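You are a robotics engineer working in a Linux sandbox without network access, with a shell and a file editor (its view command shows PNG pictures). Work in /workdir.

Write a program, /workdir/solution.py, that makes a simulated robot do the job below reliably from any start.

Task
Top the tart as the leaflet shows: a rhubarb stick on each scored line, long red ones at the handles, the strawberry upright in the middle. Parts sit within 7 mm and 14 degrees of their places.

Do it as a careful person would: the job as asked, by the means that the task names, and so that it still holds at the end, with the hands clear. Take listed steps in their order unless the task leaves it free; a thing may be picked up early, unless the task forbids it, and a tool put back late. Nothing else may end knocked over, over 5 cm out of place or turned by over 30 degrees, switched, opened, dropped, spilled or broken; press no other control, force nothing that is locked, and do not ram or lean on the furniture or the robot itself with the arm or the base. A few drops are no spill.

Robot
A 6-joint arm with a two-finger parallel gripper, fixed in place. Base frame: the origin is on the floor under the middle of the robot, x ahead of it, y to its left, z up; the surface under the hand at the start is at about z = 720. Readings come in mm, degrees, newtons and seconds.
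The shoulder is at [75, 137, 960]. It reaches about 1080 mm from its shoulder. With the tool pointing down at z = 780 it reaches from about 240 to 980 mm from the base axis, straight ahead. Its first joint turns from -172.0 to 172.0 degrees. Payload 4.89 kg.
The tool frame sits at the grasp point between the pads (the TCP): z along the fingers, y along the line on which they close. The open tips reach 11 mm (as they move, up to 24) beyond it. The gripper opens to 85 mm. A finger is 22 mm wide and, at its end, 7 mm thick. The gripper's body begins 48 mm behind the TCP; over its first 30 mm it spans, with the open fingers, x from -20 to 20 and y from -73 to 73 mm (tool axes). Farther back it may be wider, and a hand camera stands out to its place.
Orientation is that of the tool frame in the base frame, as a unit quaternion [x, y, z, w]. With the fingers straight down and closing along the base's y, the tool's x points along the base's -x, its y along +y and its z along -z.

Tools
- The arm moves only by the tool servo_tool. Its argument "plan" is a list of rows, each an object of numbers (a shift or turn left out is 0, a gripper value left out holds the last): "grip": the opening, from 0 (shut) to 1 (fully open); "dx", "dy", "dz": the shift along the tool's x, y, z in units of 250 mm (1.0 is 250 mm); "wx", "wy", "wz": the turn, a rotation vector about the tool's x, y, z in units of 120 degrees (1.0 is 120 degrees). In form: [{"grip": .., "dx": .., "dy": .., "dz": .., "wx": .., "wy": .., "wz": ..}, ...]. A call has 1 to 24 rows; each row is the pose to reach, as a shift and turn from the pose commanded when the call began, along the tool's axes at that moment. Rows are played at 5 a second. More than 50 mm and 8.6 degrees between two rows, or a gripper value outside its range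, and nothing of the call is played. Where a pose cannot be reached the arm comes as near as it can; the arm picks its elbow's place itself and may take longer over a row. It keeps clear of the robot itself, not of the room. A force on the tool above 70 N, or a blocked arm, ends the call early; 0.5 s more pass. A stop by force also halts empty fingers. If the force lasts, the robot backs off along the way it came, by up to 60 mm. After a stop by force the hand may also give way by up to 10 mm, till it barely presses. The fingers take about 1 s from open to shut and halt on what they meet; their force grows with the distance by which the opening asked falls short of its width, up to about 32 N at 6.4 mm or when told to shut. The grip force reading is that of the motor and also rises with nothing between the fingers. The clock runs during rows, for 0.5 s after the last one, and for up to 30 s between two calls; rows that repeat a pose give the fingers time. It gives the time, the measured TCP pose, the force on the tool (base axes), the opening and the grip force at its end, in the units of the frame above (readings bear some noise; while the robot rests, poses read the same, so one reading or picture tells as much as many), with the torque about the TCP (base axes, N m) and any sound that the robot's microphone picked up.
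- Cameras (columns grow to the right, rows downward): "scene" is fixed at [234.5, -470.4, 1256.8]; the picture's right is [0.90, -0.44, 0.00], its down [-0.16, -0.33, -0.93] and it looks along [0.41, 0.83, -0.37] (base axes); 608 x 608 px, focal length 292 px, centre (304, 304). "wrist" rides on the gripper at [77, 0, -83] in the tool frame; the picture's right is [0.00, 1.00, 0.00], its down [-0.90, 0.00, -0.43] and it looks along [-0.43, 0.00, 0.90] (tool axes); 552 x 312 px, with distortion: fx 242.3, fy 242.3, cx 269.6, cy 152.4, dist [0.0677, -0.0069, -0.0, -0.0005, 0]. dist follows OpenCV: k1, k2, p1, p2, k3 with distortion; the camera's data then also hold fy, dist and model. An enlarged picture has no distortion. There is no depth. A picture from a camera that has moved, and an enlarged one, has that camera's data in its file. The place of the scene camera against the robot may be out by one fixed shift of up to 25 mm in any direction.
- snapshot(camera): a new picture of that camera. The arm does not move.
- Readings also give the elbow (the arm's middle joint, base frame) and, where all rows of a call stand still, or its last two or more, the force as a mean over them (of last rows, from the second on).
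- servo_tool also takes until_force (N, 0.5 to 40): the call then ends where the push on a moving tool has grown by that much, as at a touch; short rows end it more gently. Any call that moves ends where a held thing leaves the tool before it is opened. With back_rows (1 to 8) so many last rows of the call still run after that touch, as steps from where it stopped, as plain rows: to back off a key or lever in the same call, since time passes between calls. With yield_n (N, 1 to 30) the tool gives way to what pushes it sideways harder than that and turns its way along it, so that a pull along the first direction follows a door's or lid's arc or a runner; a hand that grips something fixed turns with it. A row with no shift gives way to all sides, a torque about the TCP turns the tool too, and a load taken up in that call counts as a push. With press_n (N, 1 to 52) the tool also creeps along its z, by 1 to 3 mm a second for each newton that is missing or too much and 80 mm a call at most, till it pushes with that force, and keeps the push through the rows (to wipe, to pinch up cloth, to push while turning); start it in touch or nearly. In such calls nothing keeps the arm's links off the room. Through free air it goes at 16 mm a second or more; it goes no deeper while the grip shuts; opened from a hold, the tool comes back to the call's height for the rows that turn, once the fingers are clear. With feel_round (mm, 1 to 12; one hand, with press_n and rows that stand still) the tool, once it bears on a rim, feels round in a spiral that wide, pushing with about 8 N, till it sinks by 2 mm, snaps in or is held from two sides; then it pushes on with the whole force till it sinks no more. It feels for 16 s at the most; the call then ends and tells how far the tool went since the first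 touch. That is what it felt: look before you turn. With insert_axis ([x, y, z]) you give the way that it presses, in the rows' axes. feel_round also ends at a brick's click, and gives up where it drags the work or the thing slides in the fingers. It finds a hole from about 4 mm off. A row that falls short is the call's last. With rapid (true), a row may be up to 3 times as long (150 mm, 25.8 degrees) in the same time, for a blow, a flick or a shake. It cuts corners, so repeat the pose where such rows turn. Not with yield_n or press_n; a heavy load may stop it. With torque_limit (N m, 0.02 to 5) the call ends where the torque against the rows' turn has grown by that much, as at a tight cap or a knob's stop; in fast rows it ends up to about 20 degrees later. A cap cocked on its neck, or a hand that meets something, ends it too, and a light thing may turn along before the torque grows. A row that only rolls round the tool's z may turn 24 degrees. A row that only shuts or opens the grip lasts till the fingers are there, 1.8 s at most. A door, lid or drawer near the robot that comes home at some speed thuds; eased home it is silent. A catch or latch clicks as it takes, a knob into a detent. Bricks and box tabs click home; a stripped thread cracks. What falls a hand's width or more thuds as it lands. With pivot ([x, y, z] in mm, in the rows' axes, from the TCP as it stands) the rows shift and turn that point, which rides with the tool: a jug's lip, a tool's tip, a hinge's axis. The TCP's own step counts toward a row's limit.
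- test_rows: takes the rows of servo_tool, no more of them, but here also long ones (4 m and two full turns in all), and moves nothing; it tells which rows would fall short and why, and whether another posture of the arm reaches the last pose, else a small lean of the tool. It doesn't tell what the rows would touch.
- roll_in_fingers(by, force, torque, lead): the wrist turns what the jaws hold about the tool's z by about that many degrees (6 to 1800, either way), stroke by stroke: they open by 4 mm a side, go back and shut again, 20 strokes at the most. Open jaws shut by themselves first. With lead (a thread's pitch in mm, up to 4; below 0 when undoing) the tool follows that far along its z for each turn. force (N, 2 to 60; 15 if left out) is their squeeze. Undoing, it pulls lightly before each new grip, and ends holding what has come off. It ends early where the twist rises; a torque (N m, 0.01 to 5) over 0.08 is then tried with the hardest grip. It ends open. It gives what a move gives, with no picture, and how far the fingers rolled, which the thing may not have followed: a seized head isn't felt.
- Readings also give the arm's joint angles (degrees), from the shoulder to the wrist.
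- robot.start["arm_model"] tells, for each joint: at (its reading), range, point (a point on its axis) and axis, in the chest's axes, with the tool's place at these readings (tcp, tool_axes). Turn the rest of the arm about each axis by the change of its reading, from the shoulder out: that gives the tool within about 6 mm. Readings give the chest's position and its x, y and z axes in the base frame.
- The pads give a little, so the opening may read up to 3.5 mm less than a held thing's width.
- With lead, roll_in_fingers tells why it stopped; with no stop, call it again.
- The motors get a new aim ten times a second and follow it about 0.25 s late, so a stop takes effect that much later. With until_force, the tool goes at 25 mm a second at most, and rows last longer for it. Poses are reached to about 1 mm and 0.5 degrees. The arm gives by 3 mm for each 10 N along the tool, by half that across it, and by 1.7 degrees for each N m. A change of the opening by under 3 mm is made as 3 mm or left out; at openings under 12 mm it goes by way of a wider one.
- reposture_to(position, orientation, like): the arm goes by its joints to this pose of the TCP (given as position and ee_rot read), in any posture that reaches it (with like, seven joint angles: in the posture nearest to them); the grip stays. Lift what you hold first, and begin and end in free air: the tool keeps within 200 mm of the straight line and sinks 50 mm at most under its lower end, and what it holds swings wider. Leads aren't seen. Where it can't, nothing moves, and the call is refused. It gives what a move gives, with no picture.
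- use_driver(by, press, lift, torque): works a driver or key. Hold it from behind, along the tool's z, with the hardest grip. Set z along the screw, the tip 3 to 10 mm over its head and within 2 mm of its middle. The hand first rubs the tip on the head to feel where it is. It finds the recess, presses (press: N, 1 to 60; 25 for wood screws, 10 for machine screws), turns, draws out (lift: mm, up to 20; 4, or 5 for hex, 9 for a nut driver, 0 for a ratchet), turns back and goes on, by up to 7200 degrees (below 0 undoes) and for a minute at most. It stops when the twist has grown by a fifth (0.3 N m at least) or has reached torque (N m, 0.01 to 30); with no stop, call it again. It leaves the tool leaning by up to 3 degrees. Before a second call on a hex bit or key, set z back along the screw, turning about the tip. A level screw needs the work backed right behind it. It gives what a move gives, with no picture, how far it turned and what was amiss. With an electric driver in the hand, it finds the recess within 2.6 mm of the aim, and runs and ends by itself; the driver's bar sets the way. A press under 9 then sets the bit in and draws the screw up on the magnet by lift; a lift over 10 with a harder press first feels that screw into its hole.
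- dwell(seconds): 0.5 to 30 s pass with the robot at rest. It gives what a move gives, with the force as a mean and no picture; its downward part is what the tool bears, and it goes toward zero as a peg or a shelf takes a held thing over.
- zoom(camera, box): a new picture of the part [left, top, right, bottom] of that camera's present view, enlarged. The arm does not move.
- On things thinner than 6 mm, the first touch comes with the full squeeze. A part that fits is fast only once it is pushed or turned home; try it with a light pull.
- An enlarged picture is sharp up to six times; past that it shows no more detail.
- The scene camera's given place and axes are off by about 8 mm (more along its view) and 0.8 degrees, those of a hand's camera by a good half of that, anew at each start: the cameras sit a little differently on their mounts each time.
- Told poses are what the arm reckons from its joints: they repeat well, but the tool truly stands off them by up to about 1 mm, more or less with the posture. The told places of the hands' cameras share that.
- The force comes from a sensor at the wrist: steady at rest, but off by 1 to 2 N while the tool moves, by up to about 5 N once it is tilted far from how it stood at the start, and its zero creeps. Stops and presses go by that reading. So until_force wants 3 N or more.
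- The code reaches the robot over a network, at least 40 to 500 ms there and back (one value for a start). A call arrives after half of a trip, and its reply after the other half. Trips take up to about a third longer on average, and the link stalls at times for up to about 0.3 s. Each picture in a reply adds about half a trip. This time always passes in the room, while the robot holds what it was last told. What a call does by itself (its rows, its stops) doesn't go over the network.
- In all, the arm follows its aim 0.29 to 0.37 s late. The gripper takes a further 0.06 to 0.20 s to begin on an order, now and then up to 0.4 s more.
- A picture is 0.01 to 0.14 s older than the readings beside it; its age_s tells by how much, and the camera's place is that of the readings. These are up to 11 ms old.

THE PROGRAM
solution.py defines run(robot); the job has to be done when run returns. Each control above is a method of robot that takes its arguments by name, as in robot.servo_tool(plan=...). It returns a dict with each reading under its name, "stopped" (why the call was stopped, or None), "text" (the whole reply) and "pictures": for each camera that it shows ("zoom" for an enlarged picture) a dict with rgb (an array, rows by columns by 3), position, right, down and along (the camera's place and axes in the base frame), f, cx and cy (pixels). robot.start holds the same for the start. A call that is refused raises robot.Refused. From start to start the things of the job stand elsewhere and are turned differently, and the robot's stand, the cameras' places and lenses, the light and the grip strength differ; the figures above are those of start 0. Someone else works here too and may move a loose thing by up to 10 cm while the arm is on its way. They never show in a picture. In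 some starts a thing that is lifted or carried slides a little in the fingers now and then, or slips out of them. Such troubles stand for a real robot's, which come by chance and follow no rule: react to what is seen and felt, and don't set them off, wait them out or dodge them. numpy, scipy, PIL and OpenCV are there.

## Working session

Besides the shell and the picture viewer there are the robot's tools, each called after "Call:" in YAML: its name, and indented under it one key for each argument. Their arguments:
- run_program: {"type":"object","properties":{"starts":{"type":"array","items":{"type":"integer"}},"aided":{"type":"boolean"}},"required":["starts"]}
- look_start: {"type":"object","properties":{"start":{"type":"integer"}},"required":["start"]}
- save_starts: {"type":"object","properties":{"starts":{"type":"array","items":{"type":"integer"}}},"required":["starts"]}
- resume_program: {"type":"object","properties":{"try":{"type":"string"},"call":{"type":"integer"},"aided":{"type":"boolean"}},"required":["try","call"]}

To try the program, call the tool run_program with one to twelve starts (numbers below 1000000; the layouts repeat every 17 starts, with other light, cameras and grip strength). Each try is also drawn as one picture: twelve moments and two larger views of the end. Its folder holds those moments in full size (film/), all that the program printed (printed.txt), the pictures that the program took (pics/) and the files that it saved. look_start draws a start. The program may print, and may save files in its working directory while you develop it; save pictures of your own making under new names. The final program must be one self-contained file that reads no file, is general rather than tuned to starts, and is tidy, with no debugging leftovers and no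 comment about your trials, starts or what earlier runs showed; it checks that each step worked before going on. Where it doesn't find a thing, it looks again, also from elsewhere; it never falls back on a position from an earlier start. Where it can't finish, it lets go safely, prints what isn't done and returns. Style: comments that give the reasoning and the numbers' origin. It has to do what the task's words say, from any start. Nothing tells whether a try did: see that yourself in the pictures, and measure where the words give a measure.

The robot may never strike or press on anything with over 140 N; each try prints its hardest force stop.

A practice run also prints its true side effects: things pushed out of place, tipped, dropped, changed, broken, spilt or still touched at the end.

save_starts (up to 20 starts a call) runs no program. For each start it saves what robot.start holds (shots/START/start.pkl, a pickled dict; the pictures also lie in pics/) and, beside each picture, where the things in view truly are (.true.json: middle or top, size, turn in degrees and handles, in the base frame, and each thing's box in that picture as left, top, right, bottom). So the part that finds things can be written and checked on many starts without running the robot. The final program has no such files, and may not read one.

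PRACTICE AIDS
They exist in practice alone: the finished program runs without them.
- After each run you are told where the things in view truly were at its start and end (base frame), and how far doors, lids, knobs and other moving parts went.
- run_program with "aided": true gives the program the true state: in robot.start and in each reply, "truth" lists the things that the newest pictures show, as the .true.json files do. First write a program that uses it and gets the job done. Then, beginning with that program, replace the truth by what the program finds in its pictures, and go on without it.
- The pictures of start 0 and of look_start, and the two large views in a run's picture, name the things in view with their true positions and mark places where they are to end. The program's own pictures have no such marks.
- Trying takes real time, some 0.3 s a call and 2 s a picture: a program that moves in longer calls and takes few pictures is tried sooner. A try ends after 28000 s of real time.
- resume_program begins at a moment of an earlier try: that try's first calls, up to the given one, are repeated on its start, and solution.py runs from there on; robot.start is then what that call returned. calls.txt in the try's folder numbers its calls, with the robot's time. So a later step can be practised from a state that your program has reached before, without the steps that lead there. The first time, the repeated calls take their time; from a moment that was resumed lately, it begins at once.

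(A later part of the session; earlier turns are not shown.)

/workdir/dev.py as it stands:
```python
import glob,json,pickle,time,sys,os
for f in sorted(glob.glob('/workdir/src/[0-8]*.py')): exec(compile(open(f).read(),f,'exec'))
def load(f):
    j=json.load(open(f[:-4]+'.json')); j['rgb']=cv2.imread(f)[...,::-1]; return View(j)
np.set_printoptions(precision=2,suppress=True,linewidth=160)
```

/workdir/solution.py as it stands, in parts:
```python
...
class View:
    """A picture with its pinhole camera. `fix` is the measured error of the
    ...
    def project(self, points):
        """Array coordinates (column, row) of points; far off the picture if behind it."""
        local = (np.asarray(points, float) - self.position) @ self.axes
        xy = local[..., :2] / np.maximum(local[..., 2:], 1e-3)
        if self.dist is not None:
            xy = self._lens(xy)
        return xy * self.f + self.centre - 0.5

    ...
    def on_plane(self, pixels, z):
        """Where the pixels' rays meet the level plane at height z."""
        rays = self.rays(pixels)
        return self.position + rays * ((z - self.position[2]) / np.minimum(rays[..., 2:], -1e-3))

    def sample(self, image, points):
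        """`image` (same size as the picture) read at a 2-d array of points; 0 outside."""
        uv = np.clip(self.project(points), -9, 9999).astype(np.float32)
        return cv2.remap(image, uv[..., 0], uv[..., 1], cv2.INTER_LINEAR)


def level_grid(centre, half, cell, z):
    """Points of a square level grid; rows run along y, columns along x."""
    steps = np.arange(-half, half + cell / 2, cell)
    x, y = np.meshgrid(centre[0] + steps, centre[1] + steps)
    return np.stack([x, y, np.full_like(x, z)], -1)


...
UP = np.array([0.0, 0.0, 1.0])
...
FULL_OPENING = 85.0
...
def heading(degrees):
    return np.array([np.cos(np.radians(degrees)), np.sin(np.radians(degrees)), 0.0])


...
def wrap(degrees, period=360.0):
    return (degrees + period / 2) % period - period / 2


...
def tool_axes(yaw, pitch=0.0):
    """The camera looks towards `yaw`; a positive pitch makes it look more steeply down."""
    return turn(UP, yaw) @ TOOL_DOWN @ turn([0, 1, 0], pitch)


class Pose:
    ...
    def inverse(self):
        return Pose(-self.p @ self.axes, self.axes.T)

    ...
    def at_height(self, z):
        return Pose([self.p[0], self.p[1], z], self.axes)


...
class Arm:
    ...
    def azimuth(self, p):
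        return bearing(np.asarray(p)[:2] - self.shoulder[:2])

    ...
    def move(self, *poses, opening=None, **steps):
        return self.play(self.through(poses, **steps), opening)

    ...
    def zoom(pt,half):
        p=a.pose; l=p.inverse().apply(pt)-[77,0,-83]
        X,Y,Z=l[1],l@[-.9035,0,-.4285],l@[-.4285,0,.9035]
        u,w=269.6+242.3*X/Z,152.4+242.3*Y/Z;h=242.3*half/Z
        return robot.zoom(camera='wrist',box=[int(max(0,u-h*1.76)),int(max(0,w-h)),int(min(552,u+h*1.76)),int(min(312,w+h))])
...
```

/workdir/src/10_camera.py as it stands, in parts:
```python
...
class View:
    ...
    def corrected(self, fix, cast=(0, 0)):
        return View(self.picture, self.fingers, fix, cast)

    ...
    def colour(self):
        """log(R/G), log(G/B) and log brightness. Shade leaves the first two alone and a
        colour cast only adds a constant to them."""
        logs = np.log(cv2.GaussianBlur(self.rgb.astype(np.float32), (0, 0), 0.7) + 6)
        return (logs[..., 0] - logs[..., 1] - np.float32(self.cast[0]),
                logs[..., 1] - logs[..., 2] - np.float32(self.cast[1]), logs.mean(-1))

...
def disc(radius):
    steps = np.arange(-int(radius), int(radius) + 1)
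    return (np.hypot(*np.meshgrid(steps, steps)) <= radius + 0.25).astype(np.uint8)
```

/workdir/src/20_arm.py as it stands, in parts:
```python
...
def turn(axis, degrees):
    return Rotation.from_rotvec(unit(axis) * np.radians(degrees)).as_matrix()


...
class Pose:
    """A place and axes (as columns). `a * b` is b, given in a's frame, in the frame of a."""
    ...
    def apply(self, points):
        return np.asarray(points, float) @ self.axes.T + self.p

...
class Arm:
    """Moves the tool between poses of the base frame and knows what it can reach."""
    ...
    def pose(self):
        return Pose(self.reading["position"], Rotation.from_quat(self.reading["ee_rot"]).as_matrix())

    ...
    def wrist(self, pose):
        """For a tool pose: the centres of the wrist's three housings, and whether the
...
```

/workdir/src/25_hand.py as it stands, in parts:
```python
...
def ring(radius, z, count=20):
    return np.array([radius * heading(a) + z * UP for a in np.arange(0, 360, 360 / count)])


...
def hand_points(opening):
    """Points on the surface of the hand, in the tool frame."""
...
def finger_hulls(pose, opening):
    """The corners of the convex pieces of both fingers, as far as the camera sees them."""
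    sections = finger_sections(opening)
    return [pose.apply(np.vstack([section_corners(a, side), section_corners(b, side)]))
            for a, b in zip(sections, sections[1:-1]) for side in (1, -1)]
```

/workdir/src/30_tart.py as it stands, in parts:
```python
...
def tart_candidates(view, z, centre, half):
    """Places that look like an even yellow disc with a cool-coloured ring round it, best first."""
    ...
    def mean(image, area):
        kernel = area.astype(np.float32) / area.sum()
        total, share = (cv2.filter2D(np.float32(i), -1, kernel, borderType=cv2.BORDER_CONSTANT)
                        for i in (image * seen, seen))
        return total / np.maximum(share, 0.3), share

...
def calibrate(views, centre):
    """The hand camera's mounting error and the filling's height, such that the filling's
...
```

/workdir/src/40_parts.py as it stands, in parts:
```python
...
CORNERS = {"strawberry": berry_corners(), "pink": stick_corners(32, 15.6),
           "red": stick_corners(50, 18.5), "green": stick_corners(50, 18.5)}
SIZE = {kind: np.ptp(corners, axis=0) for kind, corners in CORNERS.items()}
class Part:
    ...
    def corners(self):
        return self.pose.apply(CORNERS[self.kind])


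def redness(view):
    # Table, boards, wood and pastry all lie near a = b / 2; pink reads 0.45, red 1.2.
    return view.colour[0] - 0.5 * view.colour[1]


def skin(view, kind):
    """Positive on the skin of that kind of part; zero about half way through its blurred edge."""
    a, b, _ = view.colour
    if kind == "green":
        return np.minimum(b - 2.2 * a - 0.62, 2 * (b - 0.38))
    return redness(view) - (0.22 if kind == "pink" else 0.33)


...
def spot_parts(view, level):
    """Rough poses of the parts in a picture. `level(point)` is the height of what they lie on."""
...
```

View /workdir/tmp/a.png

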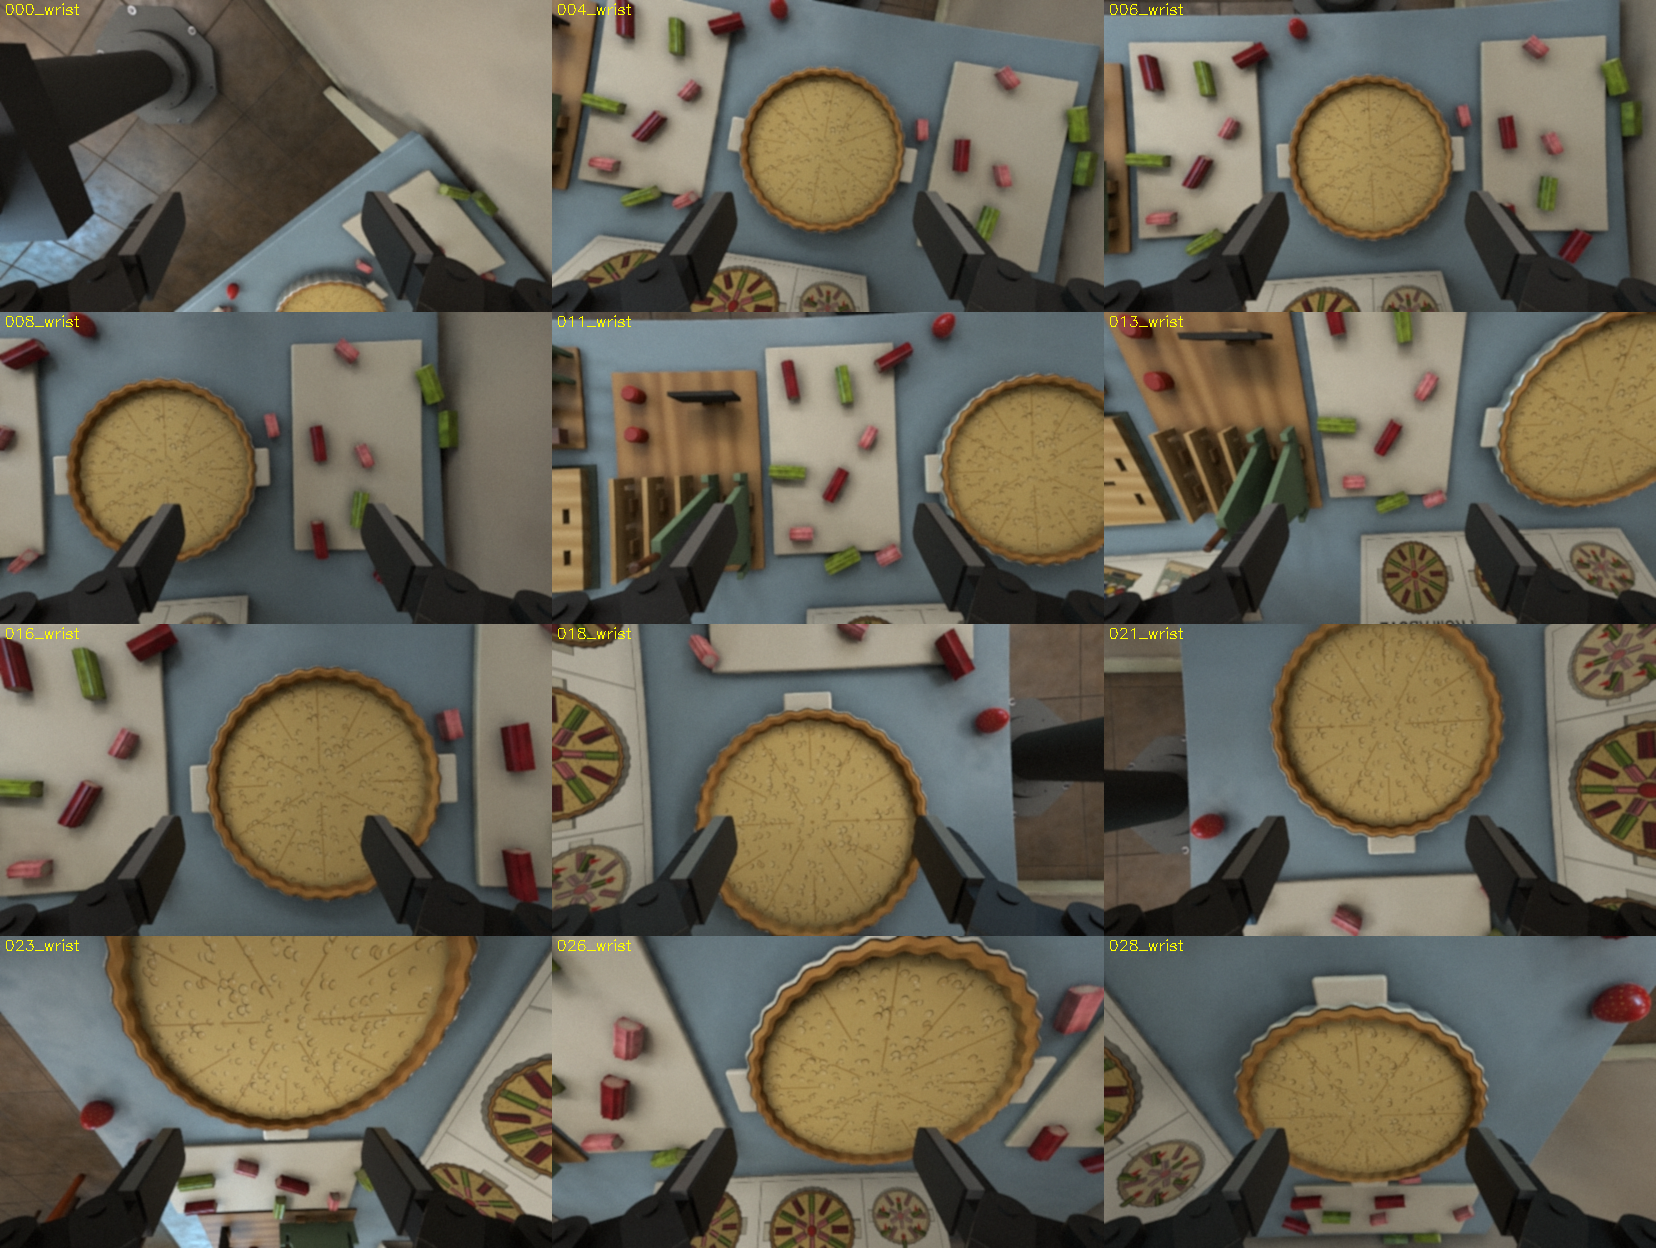

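View /workdir/start0/pics/000_scene.png

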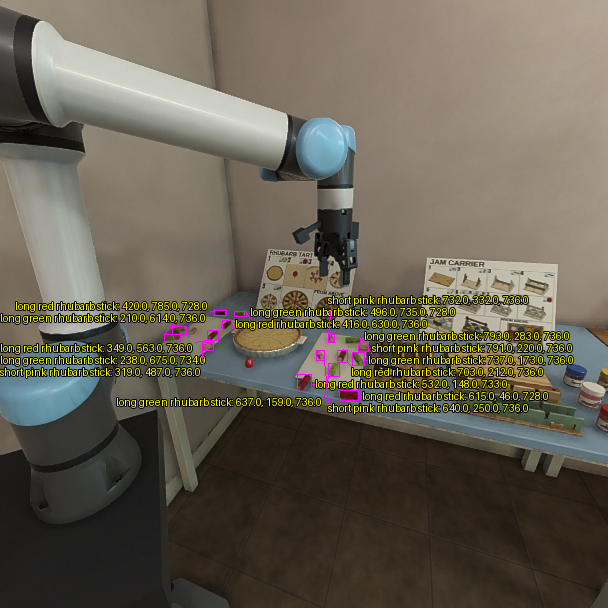

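```bash
cd /workdir && df -h . | tail -1; cat runs/008_start15/printed.txt | head -60; cat runs/008_start15/pics/055_zoom.json; echo; cat runs/008_start15/pics/037_wrist.json; echo; python3 - <<'E'
exec(open('dev.py').read())
s=pickle.load(open('shots/11/start.pkl','rb'))
print(s.keys()); print(s['arm_model'])
for f in ('scene','wrist'):
  for t in json.load(open(f'shots/11/pics/000_{f}.true.json')) if isinstance(json.load(open(f'shots/11/pics/000_{f}.true.json')),list) else [json.load(open(f'shots/11/pics/000_{f}.true.json'))]:
    print(str(t)[:330])
E
```

```text
/dev/vda        252G  1.5G   80G   2% /
up [512.5, -448.3, 941.6] 0.0 20.7 [0.9, 0.2, -1.8] -125.3 
wall [710.1, -108.3, 799.6] 0.0 21.1 [0.5, -0.3, -0.9] -78.6 stopped in row 20: the force o
  wall at 405.2428962980104 -100.21529170669653
wall [851.8, -249.9, 801.0] 0.0 21.4 [0.5, -1.2, -0.8] -81.5 stopped in row 20: the force o
  wall at 405.29348511936996 100.37631494924878
wall [780.9, -179.1, 899.9] 0.0 21.3 [0.3, -0.6, -1.3] -80.4 stopped in row 20: the force o
  wall at 405.27485829509766 0.0017671799674446652
floor [434.3, -286.5, 744.1] 0.0 20.8 [0.0, -0.1, 0.0] -9.0 stopped in row 3: the force on
floor [646.1, -228.0, 752.1] 0.0 21.0 [0.3, -0.9, 0.1] 11.4 stopped in row 16: the force o
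down [671.9, -356.2, 754.1] 32.0 0.0 [-0.1, -0.5, 0.1] 26.7 
grip 22 [672.0, -356.2, 754.1] 22.0 0.2 [0.0, -0.3, 0.2] 26.7 
grip 19 [672.0, -356.2, 754.1] 18.8 0.0 [-0.3, -0.3, 0.0] 26.7 
grip 16 [672.0, -356.2, 754.1] 18.4 5.8 [-0.1, -0.2, 0.0] 26.7 
grip 0 [672.0, -356.2, 754.2] 18.0 24.5 [0.0, -0.2, 0.2] 26.7 
lift [671.9, -356.0, 814.4] 18.0 24.8 [0.3, 0.0, 0.1] 26.7 
set [671.9, -355.8, 754.1] 18.0 24.8 [-0.2, -0.3, 0.1] 26.7 stopped in row 10: the force o
open [671.9, -355.8, 754.2] 26.8 0.1 [-0.1, -0.3, 0.0] 26.7 
down [368.2, -606.1, 754.8] 31.6 0.2 [0.1, -0.3, 0.1] -106.0 
grip 19 [368.2, -606.1, 754.9] 18.8 0.0 [0.3, -0.2, -0.1] -105.9 
grip 16 [368.2, -606.2, 754.9] 15.6 0.0 [0.3, -0.4, -0.1] -106.0 
grip 13 [368.2, -606.1, 754.9] 15.6 5.7 [0.3, -0.3, 0.1] -106.0 
grip 0 [368.2, -606.2, 755.0] 15.2 26.6 [0.2, -0.2, 0.0] -105.9 
lift [368.2, -606.5, 814.7] 15.2 27.0 [0.0, -0.5, -0.4] -106.0 
set [368.1, -606.2, 752.2] 14.8 26.0 [0.5, -0.4, -0.2] -106.0 stopped in row 13: the force o
open [368.1, -606.2, 752.2] 23.6 0.0 [0.5, -0.1, -0.4] -106.0 
berry [ 319.59209548 -413.14310323  733.        ]
grip 30 [318.8, -413.4, 746.6] 30.0 0.1 [0.2, -0.1, 0.1] -29.4 
grip 27 [318.8, -413.4, 746.6] 27.2 0.4 [-0.1, -0.1, 0.1] -29.4 
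grip 24 [318.8, -413.4, 746.7] 26.0 6.0 [0.1, 0.0, 0.4] -29.4 
grip 21 [318.8, -413.4, 746.8] 24.8 12.2 [0.1, 0.1, 0.3] -29.4 
grip 0 [318.8, -413.4, 747.0] 20.0 21.3 [-0.1, 0.6, 2.9] -29.4 
set [512.1, -447.4, 768.9] 19.6 20.9 [0.0, -0.1, 0.0] -12.3 stopped in row 12: the force o
{"position": [303.2, -646.4, 898.1], "right": [-0.524, 0.8517, 0.0025], "down": [0.7707, 0.473, 0.4269], "along": [0.3623, 0.2257, -0.9043], "f": 703.9, "cx": 277.4, "cy": 10.7, "age_s": 0.097}
{"position": [642.5, -284.0, 898.0], "right": [0.9265, 0.3764, 0.0033], "down": [0.338, -0.8356, 0.4328], "along": [0.1657, -0.3999, -0.9014], "f": 242.3, "cx": 269.6, "cy": 152.4, "fy": 242.3, "dist": [0.0677, -0.0069, -0.0, -0.0005, 0], "model": "radial", "age_s": 0.094}
dict_keys(['stopped', 'text', 'clock', 'position', 'ee_rot', 'force', 'moment', 'opening', 'grip_force', 'joint angles', 'elbow', 'chest position', 'chest axes', 'pictures', 'arm_model'])
{'at': [78.69, -7.09, 0.0, 117.79, 110.69, 90.0, 78.7], 'range': [[-170.0, 170.0], [-95.0, 112.0], [0.0, 0.0], [2.0, 164.0], [-66.0, 273.0], [-170.0, 170.0], [-175.0, 175.0]], 'point': [[60.0, 0.0, 0.0], [-75.3, 27.1, 0.0], [-75.3, 27.1, 0.0], [42.8, -50.1, 421.7], [114.8, 309.5, 283.2], [-9.8, 334.4, 283.2], [9.9, 432.5, 183.2]], 'axis': [[0.0, 0.0, 1.0], [-0.9806, 0.1961, 0.0], [0.0, 0.0, 0.0], [-0.9806, 0.1961, 0.0], [0.9806, -0.1961, 0.0], [-0.1961, -0.9806, 0.0001], [0.0001, -0.0001, -1.0]], 'slides': [False, False, False, False, False, False, False], 'tcp': [9.9, 432.4, 41.2], 'tool_axes': [[-1.0, 0.0002, -0.0001], [0.0002, 1.0, -0.0001], [0.0001, -0.0001, -1.0]]}
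{'time_s': 0.0, 'things': [{'name': 'long green rhubarb stick', 'centre': [140.0, 572.0, 736.0], 'size': [50.0, 19.0, 16.0], 'yaw': 14.0, 'tilt': 0, 'foot_top_z': [728.0, 744.0], 'box': [258, 354, 269, 360]}, {'name': 'long red rhubarb stick', 'centre': [448.0, 302.0, 728.0], 'size': [50.0, 19.0, 16.0], 'yaw': 115.0, 'tilt': 0, 
{'time_s': 0.0, 'things': [{'name': 'long green rhubarb stick', 'centre': [140.0, 572.0, 736.0], 'size': [50.0, 19.0, 16.0], 'yaw': 14.0, 'tilt': 0, 'foot_top_z': [728.0, 744.0], 'box': [341, 160, 356, 192]}, {'name': 'long red rhubarb stick', 'centre': [448.0, 302.0, 728.0], 'size': [50.0, 19.0, 16.0], 'yaw': 115.0, 'tilt': 0, 
```

```bash
cd /workdir && cat > t_wrist.py <<'E'
exec(open('dev.py').read())
class R: pass
rng=np.random.default_rng(0)
for st in (0,5,15):
    r=R(); r.start=pickle.load(open(f'shots/{st}/start.pkl','rb')); a=Arm(r); m=r.start['arm_model']
    print(st,a.shoulder,a.span,a.side_step,a.wrist_link,a.hand_length,a.pose.p,r.start['joint angles'])
    P,A=np.array(m['point']),np.array(m['axis']); at=np.array(m['at'])
    for k in range(4):
        dq=rng.uniform(-1,1,7)*[40,20,0,25,35,35,170]*(k>0)
        T=Pose([0,0,0],np.eye(3)); pts=[]
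        for i in range(7):
            pts.append(T.apply(P[i])); Rm=turn(A[i],dq[i]); T=T*Pose(P[i]-Rm@P[i],Rm)
        ch=np.array(r.start['chest position'])
        tool=T*Pose(m['tcp'],np.array(m['tool_axes']).T); tool.p+=ch
        w,fine=a.wrist(tool)
        back=w[1]-w[0]; roll=np.degrees(np.arctan2(back@tool.axes[:,1],back@tool.axes[:,0]))
        print(' q7',round(at[6]+dq[6]),'roll',round(roll),fine,'model',w.round().tolist(),'fk',(np.array(pts)[[6,5,4]]+ch).round().tolist())
E
python3 t_wrist.py
```

```text
0 [ 59.9   0.  959.9] 816.9718730852671 134.06307999999999 100.03618999999998 242.05919000000003 [ 581.2   78.1 1056.5] [-6.2, 3.7, 0.0, 98.9, 102.6, 90.0, -6.2]
 q7 -6 roll 6 True model [[581.0, 78.0, 1298.0], [482.0, 89.0, 1299.0], [467.0, -45.0, 1299.0]] fk [[581.0, 78.0, 1198.0], [482.0, 89.0, 1298.0], [468.0, -38.0, 1298.0]]
 q7 -165 roll 165 True model [[462.0, 224.0, 1107.0], [403.0, 211.0, 1186.0], [431.0, 80.0, 1186.0]] fk [[401.0, 167.0, 1052.0], [402.0, 211.0, 1186.0], [429.0, 87.0, 1186.0]]
 q7 -167 roll 167 False model [[445.0, 220.0, 1362.0], [348.0, 199.0, 1368.0], [376.0, 68.0, 1368.0]] fk [[438.0, 228.0, 1263.0], [348.0, 199.0, 1368.0], [374.0, 75.0, 1368.0]]
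 q7 157 roll -157 True model [[563.0, -203.0, 1175.0], [488.0, -148.0, 1211.0], [408.0, -256.0, 1211.0]] fk [[506.0, -232.0, 1099.0], [488.0, -148.0, 1211.0], [412.0, -250.0, 1211.0]]
5 [ 59.9   0.1 960.1] 817.0383677329618 133.98668 99.98917999999998 242.06136 [ 481.  -111.8 1068.8] [-32.8, -9.7, 0.0, 109.7, 100.1, 90.0, -32.8]
 q7 -33 roll 33 True model [[481.0, -112.0, 1311.0], [397.0, -58.0, 1311.0], [324.0, -170.0, 1311.0]] fk [[481.0, -112.0, 1211.0], [397.0, -58.0, 1311.0], [328.0, -164.0, 1311.0]]
 q7 -93 roll 93 True model [[391.0, -167.0, 1124.0], [333.0, -103.0, 1176.0], [234.0, -193.0, 1176.0]] fk [[350.0, -135.0, 1039.0], [333.0, -103.0, 1176.0], [239.0, -188.0, 1176.0]]
 q7 -174 roll 174 False model [[413.0, -18.0, 1162.0], [336.0, 18.0, 1215.0], [279.0, -103.0, 1215.0]] fk [[359.0, -9.0, 1078.0], [336.0, 18.0, 1215.0], [282.0, -97.0, 1215.0]]
 q7 -152 roll 152 True model [[433.0, 94.0, 1044.0], [385.0, 100.0, 1131.0], [370.0, -34.0, 1131.0]] fk [[350.0, 124.0, 996.0], [385.0, 100.0, 1131.0], [371.0, -27.0, 1131.0]]
15 [ 59.9   0.1 960. ] 816.9362252214098 133.97037999999998 99.96600000000001 242.03402999999997 [ 488.4 -347.7  989.1] [-53.1, 9.8, 0.0, 102.4, 112.2, 90.0, -53.1]
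 q7 -53 roll 53 True model [[488.0, -348.0, 1231.0], [428.0, -268.0, 1231.0], [321.0, -348.0, 1231.0]] fk [[488.0, -348.0, 1131.0], [428.0, -268.0, 1231.0], [326.0, -344.0, 1231.0]]
 q7 -187 roll -173 False model [[475.0, -245.0, 1472.0], [435.0, -203.0, 1391.0], [337.0, -294.0, 1391.0]] fk [[542.0, -292.0, 1414.0], [435.0, -203.0, 1391.0], [342.0, -290.0, 1391.0]]
 q7 -12 roll 12 True model [[483.0, -209.0, 929.0], [427.0, -157.0, 993.0], [336.0, -256.0, 993.0]] fk [[443.0, -159.0, 853.0], [427.0, -157.0, 993.0], [341.0, -250.0, 993.0]]
 q7 44 roll -44 True model [[596.0, 9.0, 972.0], [513.0, 29.0, 1023.0], [481.0, -101.0, 1023.0]] fk [[545.0, 17.0, 886.0], [513.0, 29.0, 1023.0], [483.0, -95.0, 1023.0]]
```

```bash
cd /workdir && cat > src/27_eye.py <<'E'
class Eye:
    """The hand camera."""

    def __init__(self, arm):
        self.arm = arm
        self.fix, self.cast = None, (0, 0)
        self.first = arm.robot.start["pictures"]["wrist"]
        told = View(self.first)
        self.mount = arm.pose.inverse() * Pose(told.position, told.axes)

    def view_from(self, pose, opening):
        """The geometry of the picture that it would take at this tool pose."""
        camera = pose * self.mount
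        picture = dict(self.first, position=camera.p, **dict(zip(("right", "down", "along"), camera.axes.T)))
        return View(picture, finger_hulls(pose, opening), self.fix)

    def tool_pose(self, position, yaw, pitch):
        """The tool pose that puts the camera at `position`."""
        axes = tool_axes(yaw, pitch)
        return Pose(position - axes @ self.mount.p, axes)

    def aimed_at(self, point, distance, yaw, pitch):
        """The tool pose from which `point` lies 8 degrees above the picture's middle, clear of the fingers."""
        sight = tool_axes(yaw, pitch + 8) @ self.mount.axes[:, 2]
        return self.tool_pose(point - distance * sight, yaw, pitch)

    def _view(self, picture):
        return View(picture, finger_hulls(self.arm.pose, self.arm.opening), self.fix, self.cast)

    def look(self):
        return self._view(self.arm.robot.snapshot(camera="wrist")["pictures"]["wrist"])

    def close_up(self, points):
        """An enlarged picture that holds these points, as far as the camera sees them."""
        whole = self.view_from(self.arm.pose, self.arm.opening)
        pixels = whole.project(points)
        low, high = pixels.min(0), pixels.max(0)
        size = np.array([whole.width, whole.height])
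        half = size * np.clip(((high - low) / size).max(), 1 / 6, 1) / 2
        middle = np.clip((low + high) / 2, half, size - half)
        box = [int(round(v)) for v in np.r_[middle - half, middle + half]]
        return self._view(self.arm.robot.zoom(camera="wrist", box=box)["pictures"]["zoom"])
E
cat > src/50_world.py <<'E'
# --------------------------------------------------------------------------- the table and what stands on it

CELL = 2.0                # of the height map
MAP_HALF = 800.0
BOARD_HEIGHT = 8.0
CLUTTER_HEIGHT = 260.0    # taken for whatever no picture sees past; the leaflet, the tallest thing, is 230
WALL = 5000.0


def table_pixels(view):
    """The table is the only large thing that is bluer than grey."""
    a, b, _ = view.colour
    return view.clear & (a + b < 0.02) & (b < 0.14)


def board_pixels(view):
    a, b, _ = view.colour
    return view.clear & (a + b >= 0.02) & (np.abs(a - 0.06) < 0.11) & (b < 0.27)


def convex(points, shape):
    mask = np.zeros(shape, np.uint8)
    cv2.fillConvexPoly(mask, np.round(cv2.convexHull(np.float32(points)) * 16).astype(np.int32), 1, shift=4)
    return mask > 0


def grown(mask, mm):
    """A map's mask with its edge moved out by `mm`, or in if that is negative."""
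    change = cv2.dilate if mm > 0 else cv2.erode
    return change(mask.astype(np.uint8), disc(abs(mm) / CELL)) > 0


def opened(mask, mm):
    return grown(grown(mask, -mm), mm)


class World:
    """A height map of the work place, made from survey pictures, and the list of parts.

    The room is convex, so no wall can stand within the hull of the table top and the places
    where the robot has been; everything beyond that hull counts as wall."""

    def __init__(self, views, tart, open_air):
        self.tart = tart
        self.table_z = tart.p[2] - FILLING_DEPTH
        self.origin = tart.p[:2] - MAP_HALF
        self.grid = level_grid(tart.p, MAP_HALF, CELL, self.table_z)
        self.shape = self.grid.shape[:2]
        in_tart_frame = tart.inverse().apply(self.grid)
        self.radius = np.linalg.norm(in_tart_frame[..., :2], axis=-1)
        dish = self.radius < CRUST_RADII[1] + 2
        handles = (np.abs(in_tart_frame[..., 0]) < 147) & (np.abs(in_tart_frame[..., 1]) < 29)

        blue = self._find_table(views, dish)
        white = self._find_boards(views)
        self.floor = np.float32(self.table_z + BOARD_HEIGHT * self.boards)
        self.floor[handles] = tart.p[2] + 9
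        self.floor[dish] = tart.p[2] + CRUST_HEIGHT * (self.radius[dish] > CRUST_RADII[0])
        self.known = grown(np.any(blue, 0) & self.table, 2) | self.boards | grown(dish | handles, 12)

        self.parts = []
        for view in views:
            self.merge(self.spot(view))
        footprints = np.zeros(self.shape, bool)
        for part in self.parts:
            footprints |= convex(self.cells(part.corners), self.shape)
        self.known |= grown(footprints, 12)       # with their shadows

        # Whatever else is on the table is no taller than the lowest line of sight that passes over it.
        self.clutter = np.float32(CLUTTER_HEIGHT * opened(self.table & ~self.known, 4))
        for view, b, w in zip(views, blue, white):
            floor_seen = grown(b & self.table | w, -2).astype(np.uint8)
            for height in np.arange(12, CLUTTER_HEIGHT, 8):
                shrink = 1 - height / (view.position[2] - self.table_z)
                if shrink > 0.1:
                    to_height = np.c_[np.eye(2) * shrink, self.cells(view.position) * (1 - shrink)]
                    passes = cv2.warpAffine(floor_seen, to_height, self.shape[::-1], flags=cv2.INTER_NEAREST) > 0
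                    self.clutter[passes] = np.minimum(self.clutter[passes], height)

        table_cells = cv2.convexHull(cv2.findNonZero((self.table | footprints).astype(np.uint8)))[:, 0]
        room = convex(np.vstack([table_cells, self.cells(open_air)]), self.shape)
        fixed = np.where(self.clutter > 0, self.table_z + self.clutter, 0)
        self.fixed = np.float32(np.where(grown(room, 6), fixed, WALL))
        self._fixed_with_margins = [cv2.dilate(self.fixed, disc(mm / CELL)) + up for mm, up in ((2, 2), (10, 8), (24, 20))]

    def _find_table(self, views, dish):
        """Sets self.table, the hull of the top, and returns the bare top that each view sees."""
        blue = [view.sample(table_pixels(view), self.grid) > 0.5 for view in views]
        looked = np.sum([view.sample(view.clear, self.grid) > 0.5 for view in views], 0)
        # The room's floor mirrors the sky in places, but not in the same ones from every side.
        agreed = opened(np.sum(blue, 0) > 0.55 * np.maximum(looked, min(len(views), 2)), 4)
        _, pieces = cv2.connectedComponents((grown(agreed, 8) | dish).astype(np.uint8))
        top = agreed & (pieces == pieces[dish][0]) | dish
        self.table = convex(cv2.findNonZero(top.astype(np.uint8)), self.shape)
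        return blue

    def _find_boards(self, views):
        """Sets self.boards, the flat white rectangles, and returns what each view sees of them."""
        grid = self.grid + BOARD_HEIGHT * UP
        white = [view.sample(board_pixels(view), grid) > 0.5 for view in views]
        blue = [view.sample(table_pixels(view), grid) > 0.5 for view in views]
        looked = np.sum([view.sample(view.clear, grid) > 0.5 for view in views], 0)
        whiter = np.sum(white, 0) > np.maximum(0.5 * looked, np.sum(blue, 0))
        whiter = opened(whiter & grown(self.table, -4) & (self.radius > 135), 10)
        self.boards = np.zeros(self.shape, bool)
        for outline in cv2.findContours(whiter.astype(np.uint8), cv2.RETR_EXTERNAL, cv2.CHAIN_APPROX_NONE)[0]:
            rectangle = cv2.minAreaRect(outline)
            area = convex(cv2.boxPoints(rectangle), self.shape)
            if min(rectangle[1]) * CELL > 120 and whiter[area].mean() > 0.72:
                self.boards |= area
        return [w & self.boards for w in white]

    def cells(self, points):
        return (np.asarray(points)[..., :2] - self.origin) / CELL

    def read(self, image, points):
        """A map's values under these points."""
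        cells = np.clip(self.cells(points) + 0.5, 0, self.shape[0] - 1).astype(int)
        return image[cells[..., 1], cells[..., 0]]

    def level(self, point):
        return float(self.read(self.floor, point))

    def spot(self, view):
        """The parts in a picture. Printed ones and other red things have no table, board or filling round them."""
        rows, columns = np.mgrid[:view.height, :view.width]
        under = view.on_plane(np.stack([columns, rows], -1), self.table_z + BOARD_HEIGHT)
        ground = (table_pixels(view) | board_pixels(view) & self.read(self.boards, under)
                  | self.read(self.radius < 140, under))
        others = (skin(view, "pink") > 0) | (skin(view, "green") > 0) | ~view.clear
        parts = []
        for part in spot_parts(view, self.level):
            around = part.pose.p + ring(SIZE[part.kind][0] / 2 + 10, 0, 36)[None]
            share = view.sample(ground & ~others, around).sum() / max(view.sample(~others, around).sum(), 1)
            if share > 0.35 and self.read(grown(self.table, 20), part.pose.p):
                parts.append(part)
        return parts

    def merge(self, spotted):
        """Adds parts to the list. Of two that lie on the same spot, the better fit stays."""
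        for new in spotted:
            rivals = [old for old in self.parts if old.overlaps(new)]
            if all(old.quality < new.quality for old in rivals):
                self.parts = [old for old in self.parts if old not in rivals] + [new]

    def obstacles(self, without=None):
        """Three height maps with ever wider margins, with all parts but one."""
        low = self.floor.copy()
        for part in self.parts:
            if part is not without:
                footprint = convex(self.cells(part.corners), self.shape)
                low[footprint] = np.maximum(low[footprint], part.corners[:, 2].max())
        return [np.maximum(fixed, cv2.dilate(low, disc(mm / CELL)) + up)
                for fixed, (mm, up) in zip(self._fixed_with_margins, ((0, 0.8), (4, 0.8), (12, 10)))]
E
python3 - <<'E'
import re
s=open('/workdir/src/40_parts.py').read()
s=s.replace('''        return self.pose.apply(CORNERS[self.kind])

''','''        return self.pose.apply(CORNERS[self.kind])

    def overlaps(self, other):
        """Whether the two share so much ground that they must be the same thing."""
        if np.linalg.norm(self.pose.p - other.pose.p) > 50:
            return False
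        a, b = (cv2.convexHull(np.float32(part.corners[:, :2])) for part in (self, other))
        return cv2.intersectConvexConvex(a, b)[0] > 0.3 * min(cv2.contourArea(a), cv2.contourArea(b))

''',1)
open('/workdir/src/40_parts.py','w').write(s)
E
cat > src/70_job.py <<'E'
# --------------------------------------------------------------------------- the job

class Stuck(Exception):
    pass


class Job:
    def __init__(self, robot):
        self.robot = robot
        self.arm = Arm(robot)
        self.eye = Eye(self.arm)
        self.world = None
        self.survey_views = []
        self.open_air = np.vstack([self.arm.shoulder + ring(300, 0), self.arm.pose.p + ring(120, 0)])

    def find_tart(self):
        arm, eye = self.arm, self.eye
        guess = np.array([300.0, 0.0, NOMINAL_TABLE + FILLING_DEPTH])
        places = tart_candidates(View(self.robot.start["pictures"]["scene"]), guess[2], guess, 900)
        arm.move(arm.aim.at_height(max(arm.aim.p[2], 1030)), opening=FULL_OPENING)
        for place in places:
            yaw = arm.azimuth(place)
            arm.move(eye.tool_pose(place + 400 * UP - 30 * heading(yaw), yaw, 22))
            view = eye.look()
            for centre in tart_candidates(view, place[2], place, 300):
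                return view, centre
        raise Stuck("the tart was not found")

    def survey(self):
        arm, eye = self.arm, self.eye
        view, centre = self.find_tart()
        filling = level_grid(centre, 60, 3, centre[2])
        eye.cast = [np.median(view.sample(view.colour[i], filling)) - FILLING_COLOUR[i] for i in (0, 1)]
        views = [view.corrected(None, eye.cast)]
        tart = Pose(centre, np.eye(3))
        self.world = World(views, tart, self.open_air)
        yaw = self.world.facing(arm.azimuth(centre))
        for across, along, pitch in ((-100, 0, 22), (-100, 200, 22), (-40, 200, 5), (-40, 0, 5), (-40, -220, 5), (-100, -420, 15), (-100, -220, 22)):
            pose = eye.tool_pose(centre + 380 * UP + across * heading(yaw) + along * heading(yaw + 90), yaw, pitch)
            ok = self.room(pose, FULL_OPENING, self.world.obstacles())
            log('survey', across, along, ok)
            if ok == 3:
                arm.move(pose)
                views.append(eye.look())
                if len(views) in (2, 5):
                    self.world = World(views, tart, self.open_air)
        self.world = World(views, tart, self.open_air)
        maps = self.world.obstacles()
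        close = []
        for turn_by, distance, pitch in ((0, 260, 15), (80, 250, 15), (60, 190, -15), (0, 200, -20), (-80, 190, -15), (-100, 250, 15)):
            pose = eye.aimed_at(centre, distance, yaw + turn_by, pitch)
            ok = self.room(pose, FULL_OPENING, maps)
            log('cal', turn_by, ok)
            if ok == 3:
                arm.move(pose)
                close.append(eye.look())
        found = calibrate(close, centre)
        log('calibrated', found)

    def room(self, pose, opening, maps):
        housings, fine = self.arm.wrist(pose)
        if not fine:
            return -1
        points = np.vstack([pose.apply(hand_points(opening)), *(housings[:, None] + WRIST_BALL)])
        return sum(bool((self.world.read(m, points) < points[:, 2]).all()) for m in maps)


def run(robot):
    Job(robot).survey()
E
python3 - <<'E'
s=open('/workdir/src/50_world.py').read()
s=s.replace('''    def cells(self, points):''','''    def facing(self, roughly):
        """The bearing across the table, square to its edges, that is nearest to `roughly`."""
        outline = cv2.convexHull(cv2.findNonZero((self.boards if self.boards.any() else self.table).astype(np.uint8)))
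        return roughly + wrap(cv2.minAreaRect(outline)[2] - roughly, 90)

    def cells(self, points):''')
s=s.replace("CELL = 2.0 ","NOMINAL_TABLE = 720.0     # measured anew once the tart is in view\nCELL = 2.0 ",1)
open('/workdir/src/50_world.py','w').write(s)
E
cat > src/90_dev.py <<'E'


# ---- development only
import pickle, time, traceback
np.set_printoptions(precision=1, suppress=True, linewidth=200)
_LOG = open('log.txt', 'w'); _VIEWS = []; _STATE = {'clock': 0, 'calls': 0, 'truth': None}
def log(*a): print(f"[{_STATE['clock']:.0f}s c{_STATE['calls']} v{len(_VIEWS)}]", *a, file=_LOG, flush=True)
class _Spy:
    def __init__(s, r): s.r = r; s.start = r.start; s.Refused = r.Refused
    def __getattr__(s, n):
        f = getattr(s.r, n)
        def g(**k):
            out = f(**k); _STATE['calls'] += 1; _STATE['clock'] = out.get('clock', _STATE['clock'])
            if out.get('pictures'): _STATE['truth'] = out.get('truth')
            if out.get('stopped'): log('  stopped:', out['stopped'][:110], out['position'])
            for w in ('thud', 'crack', 'short'):
                if w in out['text'] and n == 'servo_tool': log('  text:', out['text'][:400].replace('\n', ' | ')); break
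            return out
        return g
_view0 = Eye._view
def _view1(self, picture):
    v = _view0(self, picture); v.index = len(_VIEWS)
    _VIEWS.append(dict(meta={k: x for k, x in picture.items() if k != 'rgb'}, fingers=v.fingers, fix=v.fix, cast=v.cast, truth=_STATE['truth'],
                       pose=(self.arm.pose.p, self.arm.pose.axes), opening=self.arm.opening, calls=_STATE['calls']))
    return v
Eye._view = _view1
_run0 = run
def run(robot):
    t = time.process_time()
    try: _run0(_Spy(robot))
    except Exception: log(traceback.format_exc()); print(traceback.format_exc()[-900:])
    finally:
        pickle.dump(_VIEWS, open('views.pkl', 'wb')); print('clock', _STATE['clock'], 'calls', _STATE['calls'], 'views', len(_VIEWS), 'cpu', round(time.process_time() - t))
E
cat > build.sh <<'E'
#!/bin/bash
# dev build: all modules plus the logging wrapper
cd /workdir; python3 - "$@" <<'P'
import glob,sys
fs=sorted(glob.glob('src/[0-8]*.py'))+sys.argv[1:]
open('solution.py','w').write('\n\n'.join(open(f).read().strip('\n')+'\n' for f in fs))
P
python3 -m py_compile solution.py && wc -l solution.py
E
./build.sh src/90_dev.py
cat > t_world0.py <<'E'
exec(open('dev.py').read())
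fs=sorted(glob.glob('runs/007_start13/pics/*wrist.png'))[1:6]
V=[]
for f in fs:
    v=load(f); Rc=np.array([[0,-.9035,-.4285],[1,0,0],[0,-.4285,.9035]])
    R=v.axes@Rc.T; T=Pose(v.position-R@CAMERA_IN_TOOL,R); V.append(View(v.picture,finger_hulls(T,85)))
c=np.array([459.6,587,742.]); g=level_grid(c,60,3,742)
cast=[np.median(V[0].sample(V[0].colour[i],g))-FILLING_COLOUR[i] for i in (0,1)]; print(cast)
V=[v.corrected(None,cast) for v in V]
t=time.time(); w=World(V,Pose(c,np.eye(3)),np.array([60,0,0])+ring(300,0)); print(time.time()-t, w.facing(50))
t=time.time(); m=w.obstacles(); print(time.time()-t)
from show import *
cv2.imwrite('tmp/a.png',show_world(w,globals()))
E
cat > show.py <<'E'
import cv2,numpy as np
def show_world(w,G):
    h=w.obstacles()[0]-w.table_z
    im=cv2.applyColorMap(np.uint8(np.clip(np.sqrt(np.maximum(h,0)/270)*255,0,255)),cv2.COLORMAP_VIRIDIS)
    im[h>1000]=(60,60,60); im[(~w.table)&(h<1000)]//=2
    for p in w.parts:
        col={'red':(0,0,255),'green':(0,255,0),'pink':(200,150,255),'strawberry':(255,255,255)}[p.kind]
        cv2.fillConvexPoly(im,cv2.convexHull(np.int32(w.cells(p.corners).round())),col)
    im=im[::-1].copy()
    cv2.putText(im,' '.join(f"{k[0]}{sum(p.kind==k for p in w.parts)}" for k in G['CORNERS']),(5,60),0,.9,(255,255,255),2)
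    return im
E
python3 t_world0.py
```

```text
955 solution.py
[np.float32(-0.009978503), np.float32(-0.023816109)]
5.216701030731201 45.0
0.009364128112792969
```

View /workdir/tmp/a.png

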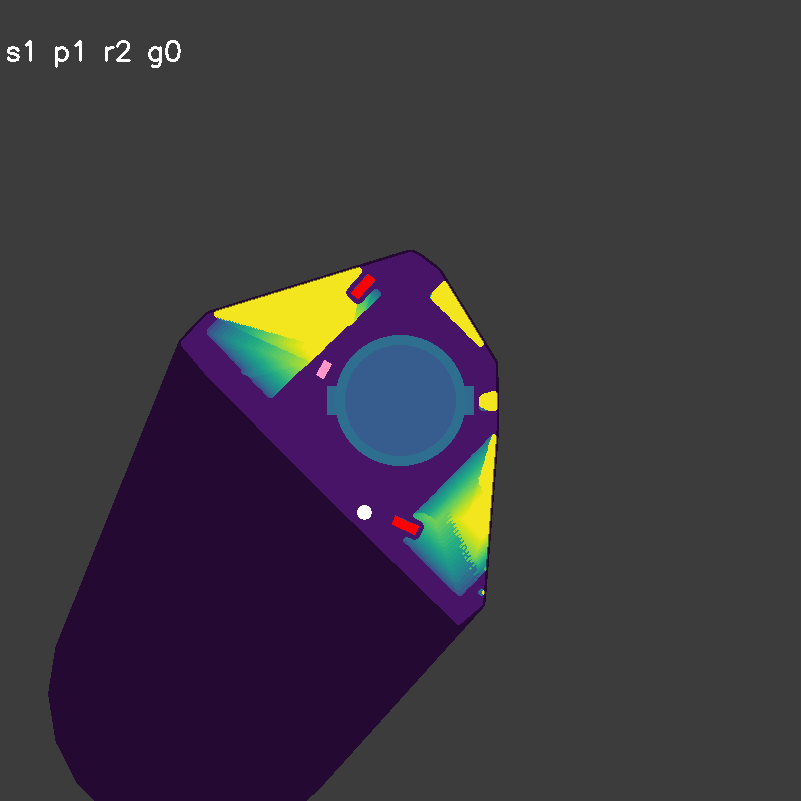

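```bash
cd /workdir && cat >> t_world0.py <<'E'
blue=np.sum([v.sample(table_pixels(v),w.grid)>.5 for v in V],0); looked=np.sum([v.sample(v.clear,w.grid)>.5 for v in V],0)
white=np.sum([v.sample(board_pixels(v),w.grid+8*UP)>.5 for v in V],0)
im=np.uint8(np.stack([blue/np.maximum(looked,1)*255,white/np.maximum(looked,1)*255,looked*20],-1))[::-1]
o=[]
for v in V[:4]:
    i=v.rgb[...,::-1].copy(); i[table_pixels(v)]//=2; i[table_pixels(v),0]=255; i[board_pixels(v),1]=255; o.append(i)
o=np.vstack([np.hstack(o[:2]),np.hstack(o[2:])]); o=np.pad(o,((0,801-o.shape[0]),(0,0),(0,0)))
cv2.imwrite('tmp/a.png',np.hstack([im,o]))
E
python3 t_world0.py
```

```text
[np.float32(-0.009978503), np.float32(-0.023816109)]
6.053731203079224 45.0
0.00957632064819336
```

View /workdir/tmp/a.png

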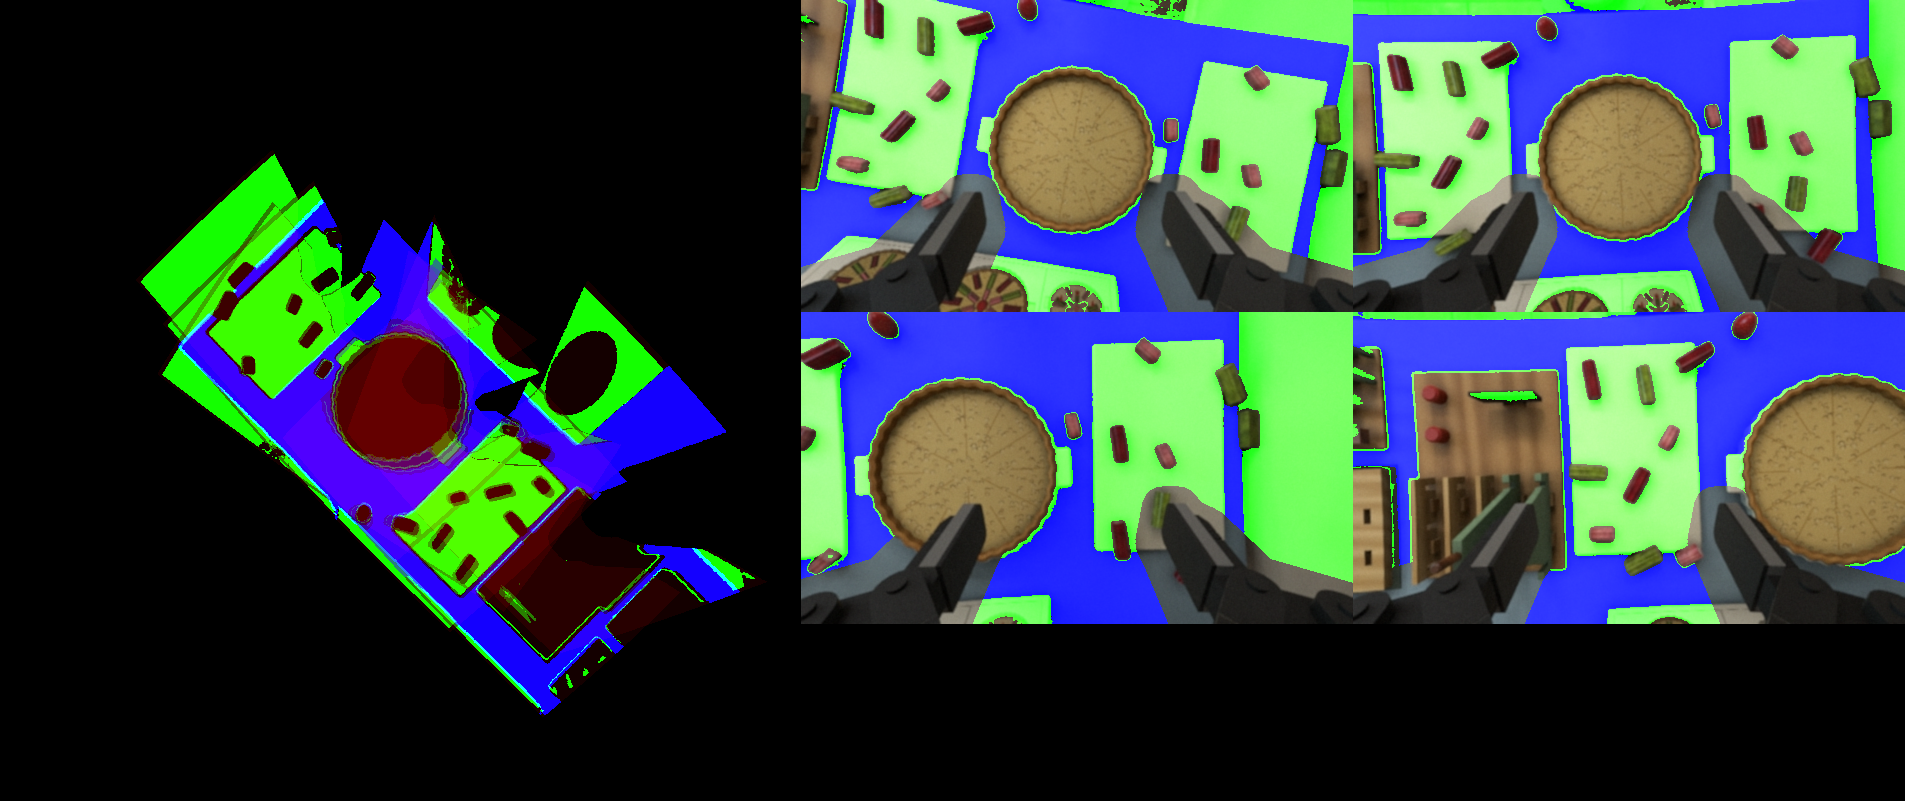

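```bash
cd /workdir && python3 - <<'E'
s=open('src/50_world.py').read()
s=s.replace("0.55 * np.maximum(looked, min(len(views), 2))","0.55 * looked")
open('src/50_world.py','w').write(s)
s=open('src/70_job.py').read()
s=s.replace("arm.move(arm.aim.at_height(max(arm.aim.p[2], 1030)), opening=FULL_OPENING)","arm.move(arm.aim.at_height(max(arm.aim.p[2], 1030)), opening=0)")
s=s.replace("place + 400 * UP - 30 * heading(yaw), yaw, 22","place + 420 * UP - 10 * heading(yaw), yaw, 18")
s=s.replace("ok = self.room(pose, FULL_OPENING, self.world.obstacles())","ok = self.room(pose, 0, self.world.obstacles())")
s=s.replace("((-100, 0, 22), (-100, 200, 22), (-40, 200, 5), (-40, 0, 5), (-40, -220, 5), (-100, -420, 15), (-100, -220, 22))","((-100, 0, 15), (-120, 200, 20), (0, 170, 8), (20, 0, 5), (0, -220, 8), (-100, -420, 15), (-120, -220, 20))")
s=s.replace("""                arm.move(pose)
                close""","""                arm.move(pose, opening=FULL_OPENING)
                close""")
open('src/70_job.py','w').write(s)
E
./build.sh src/90_dev.py
```

```text
955 solution.py
```

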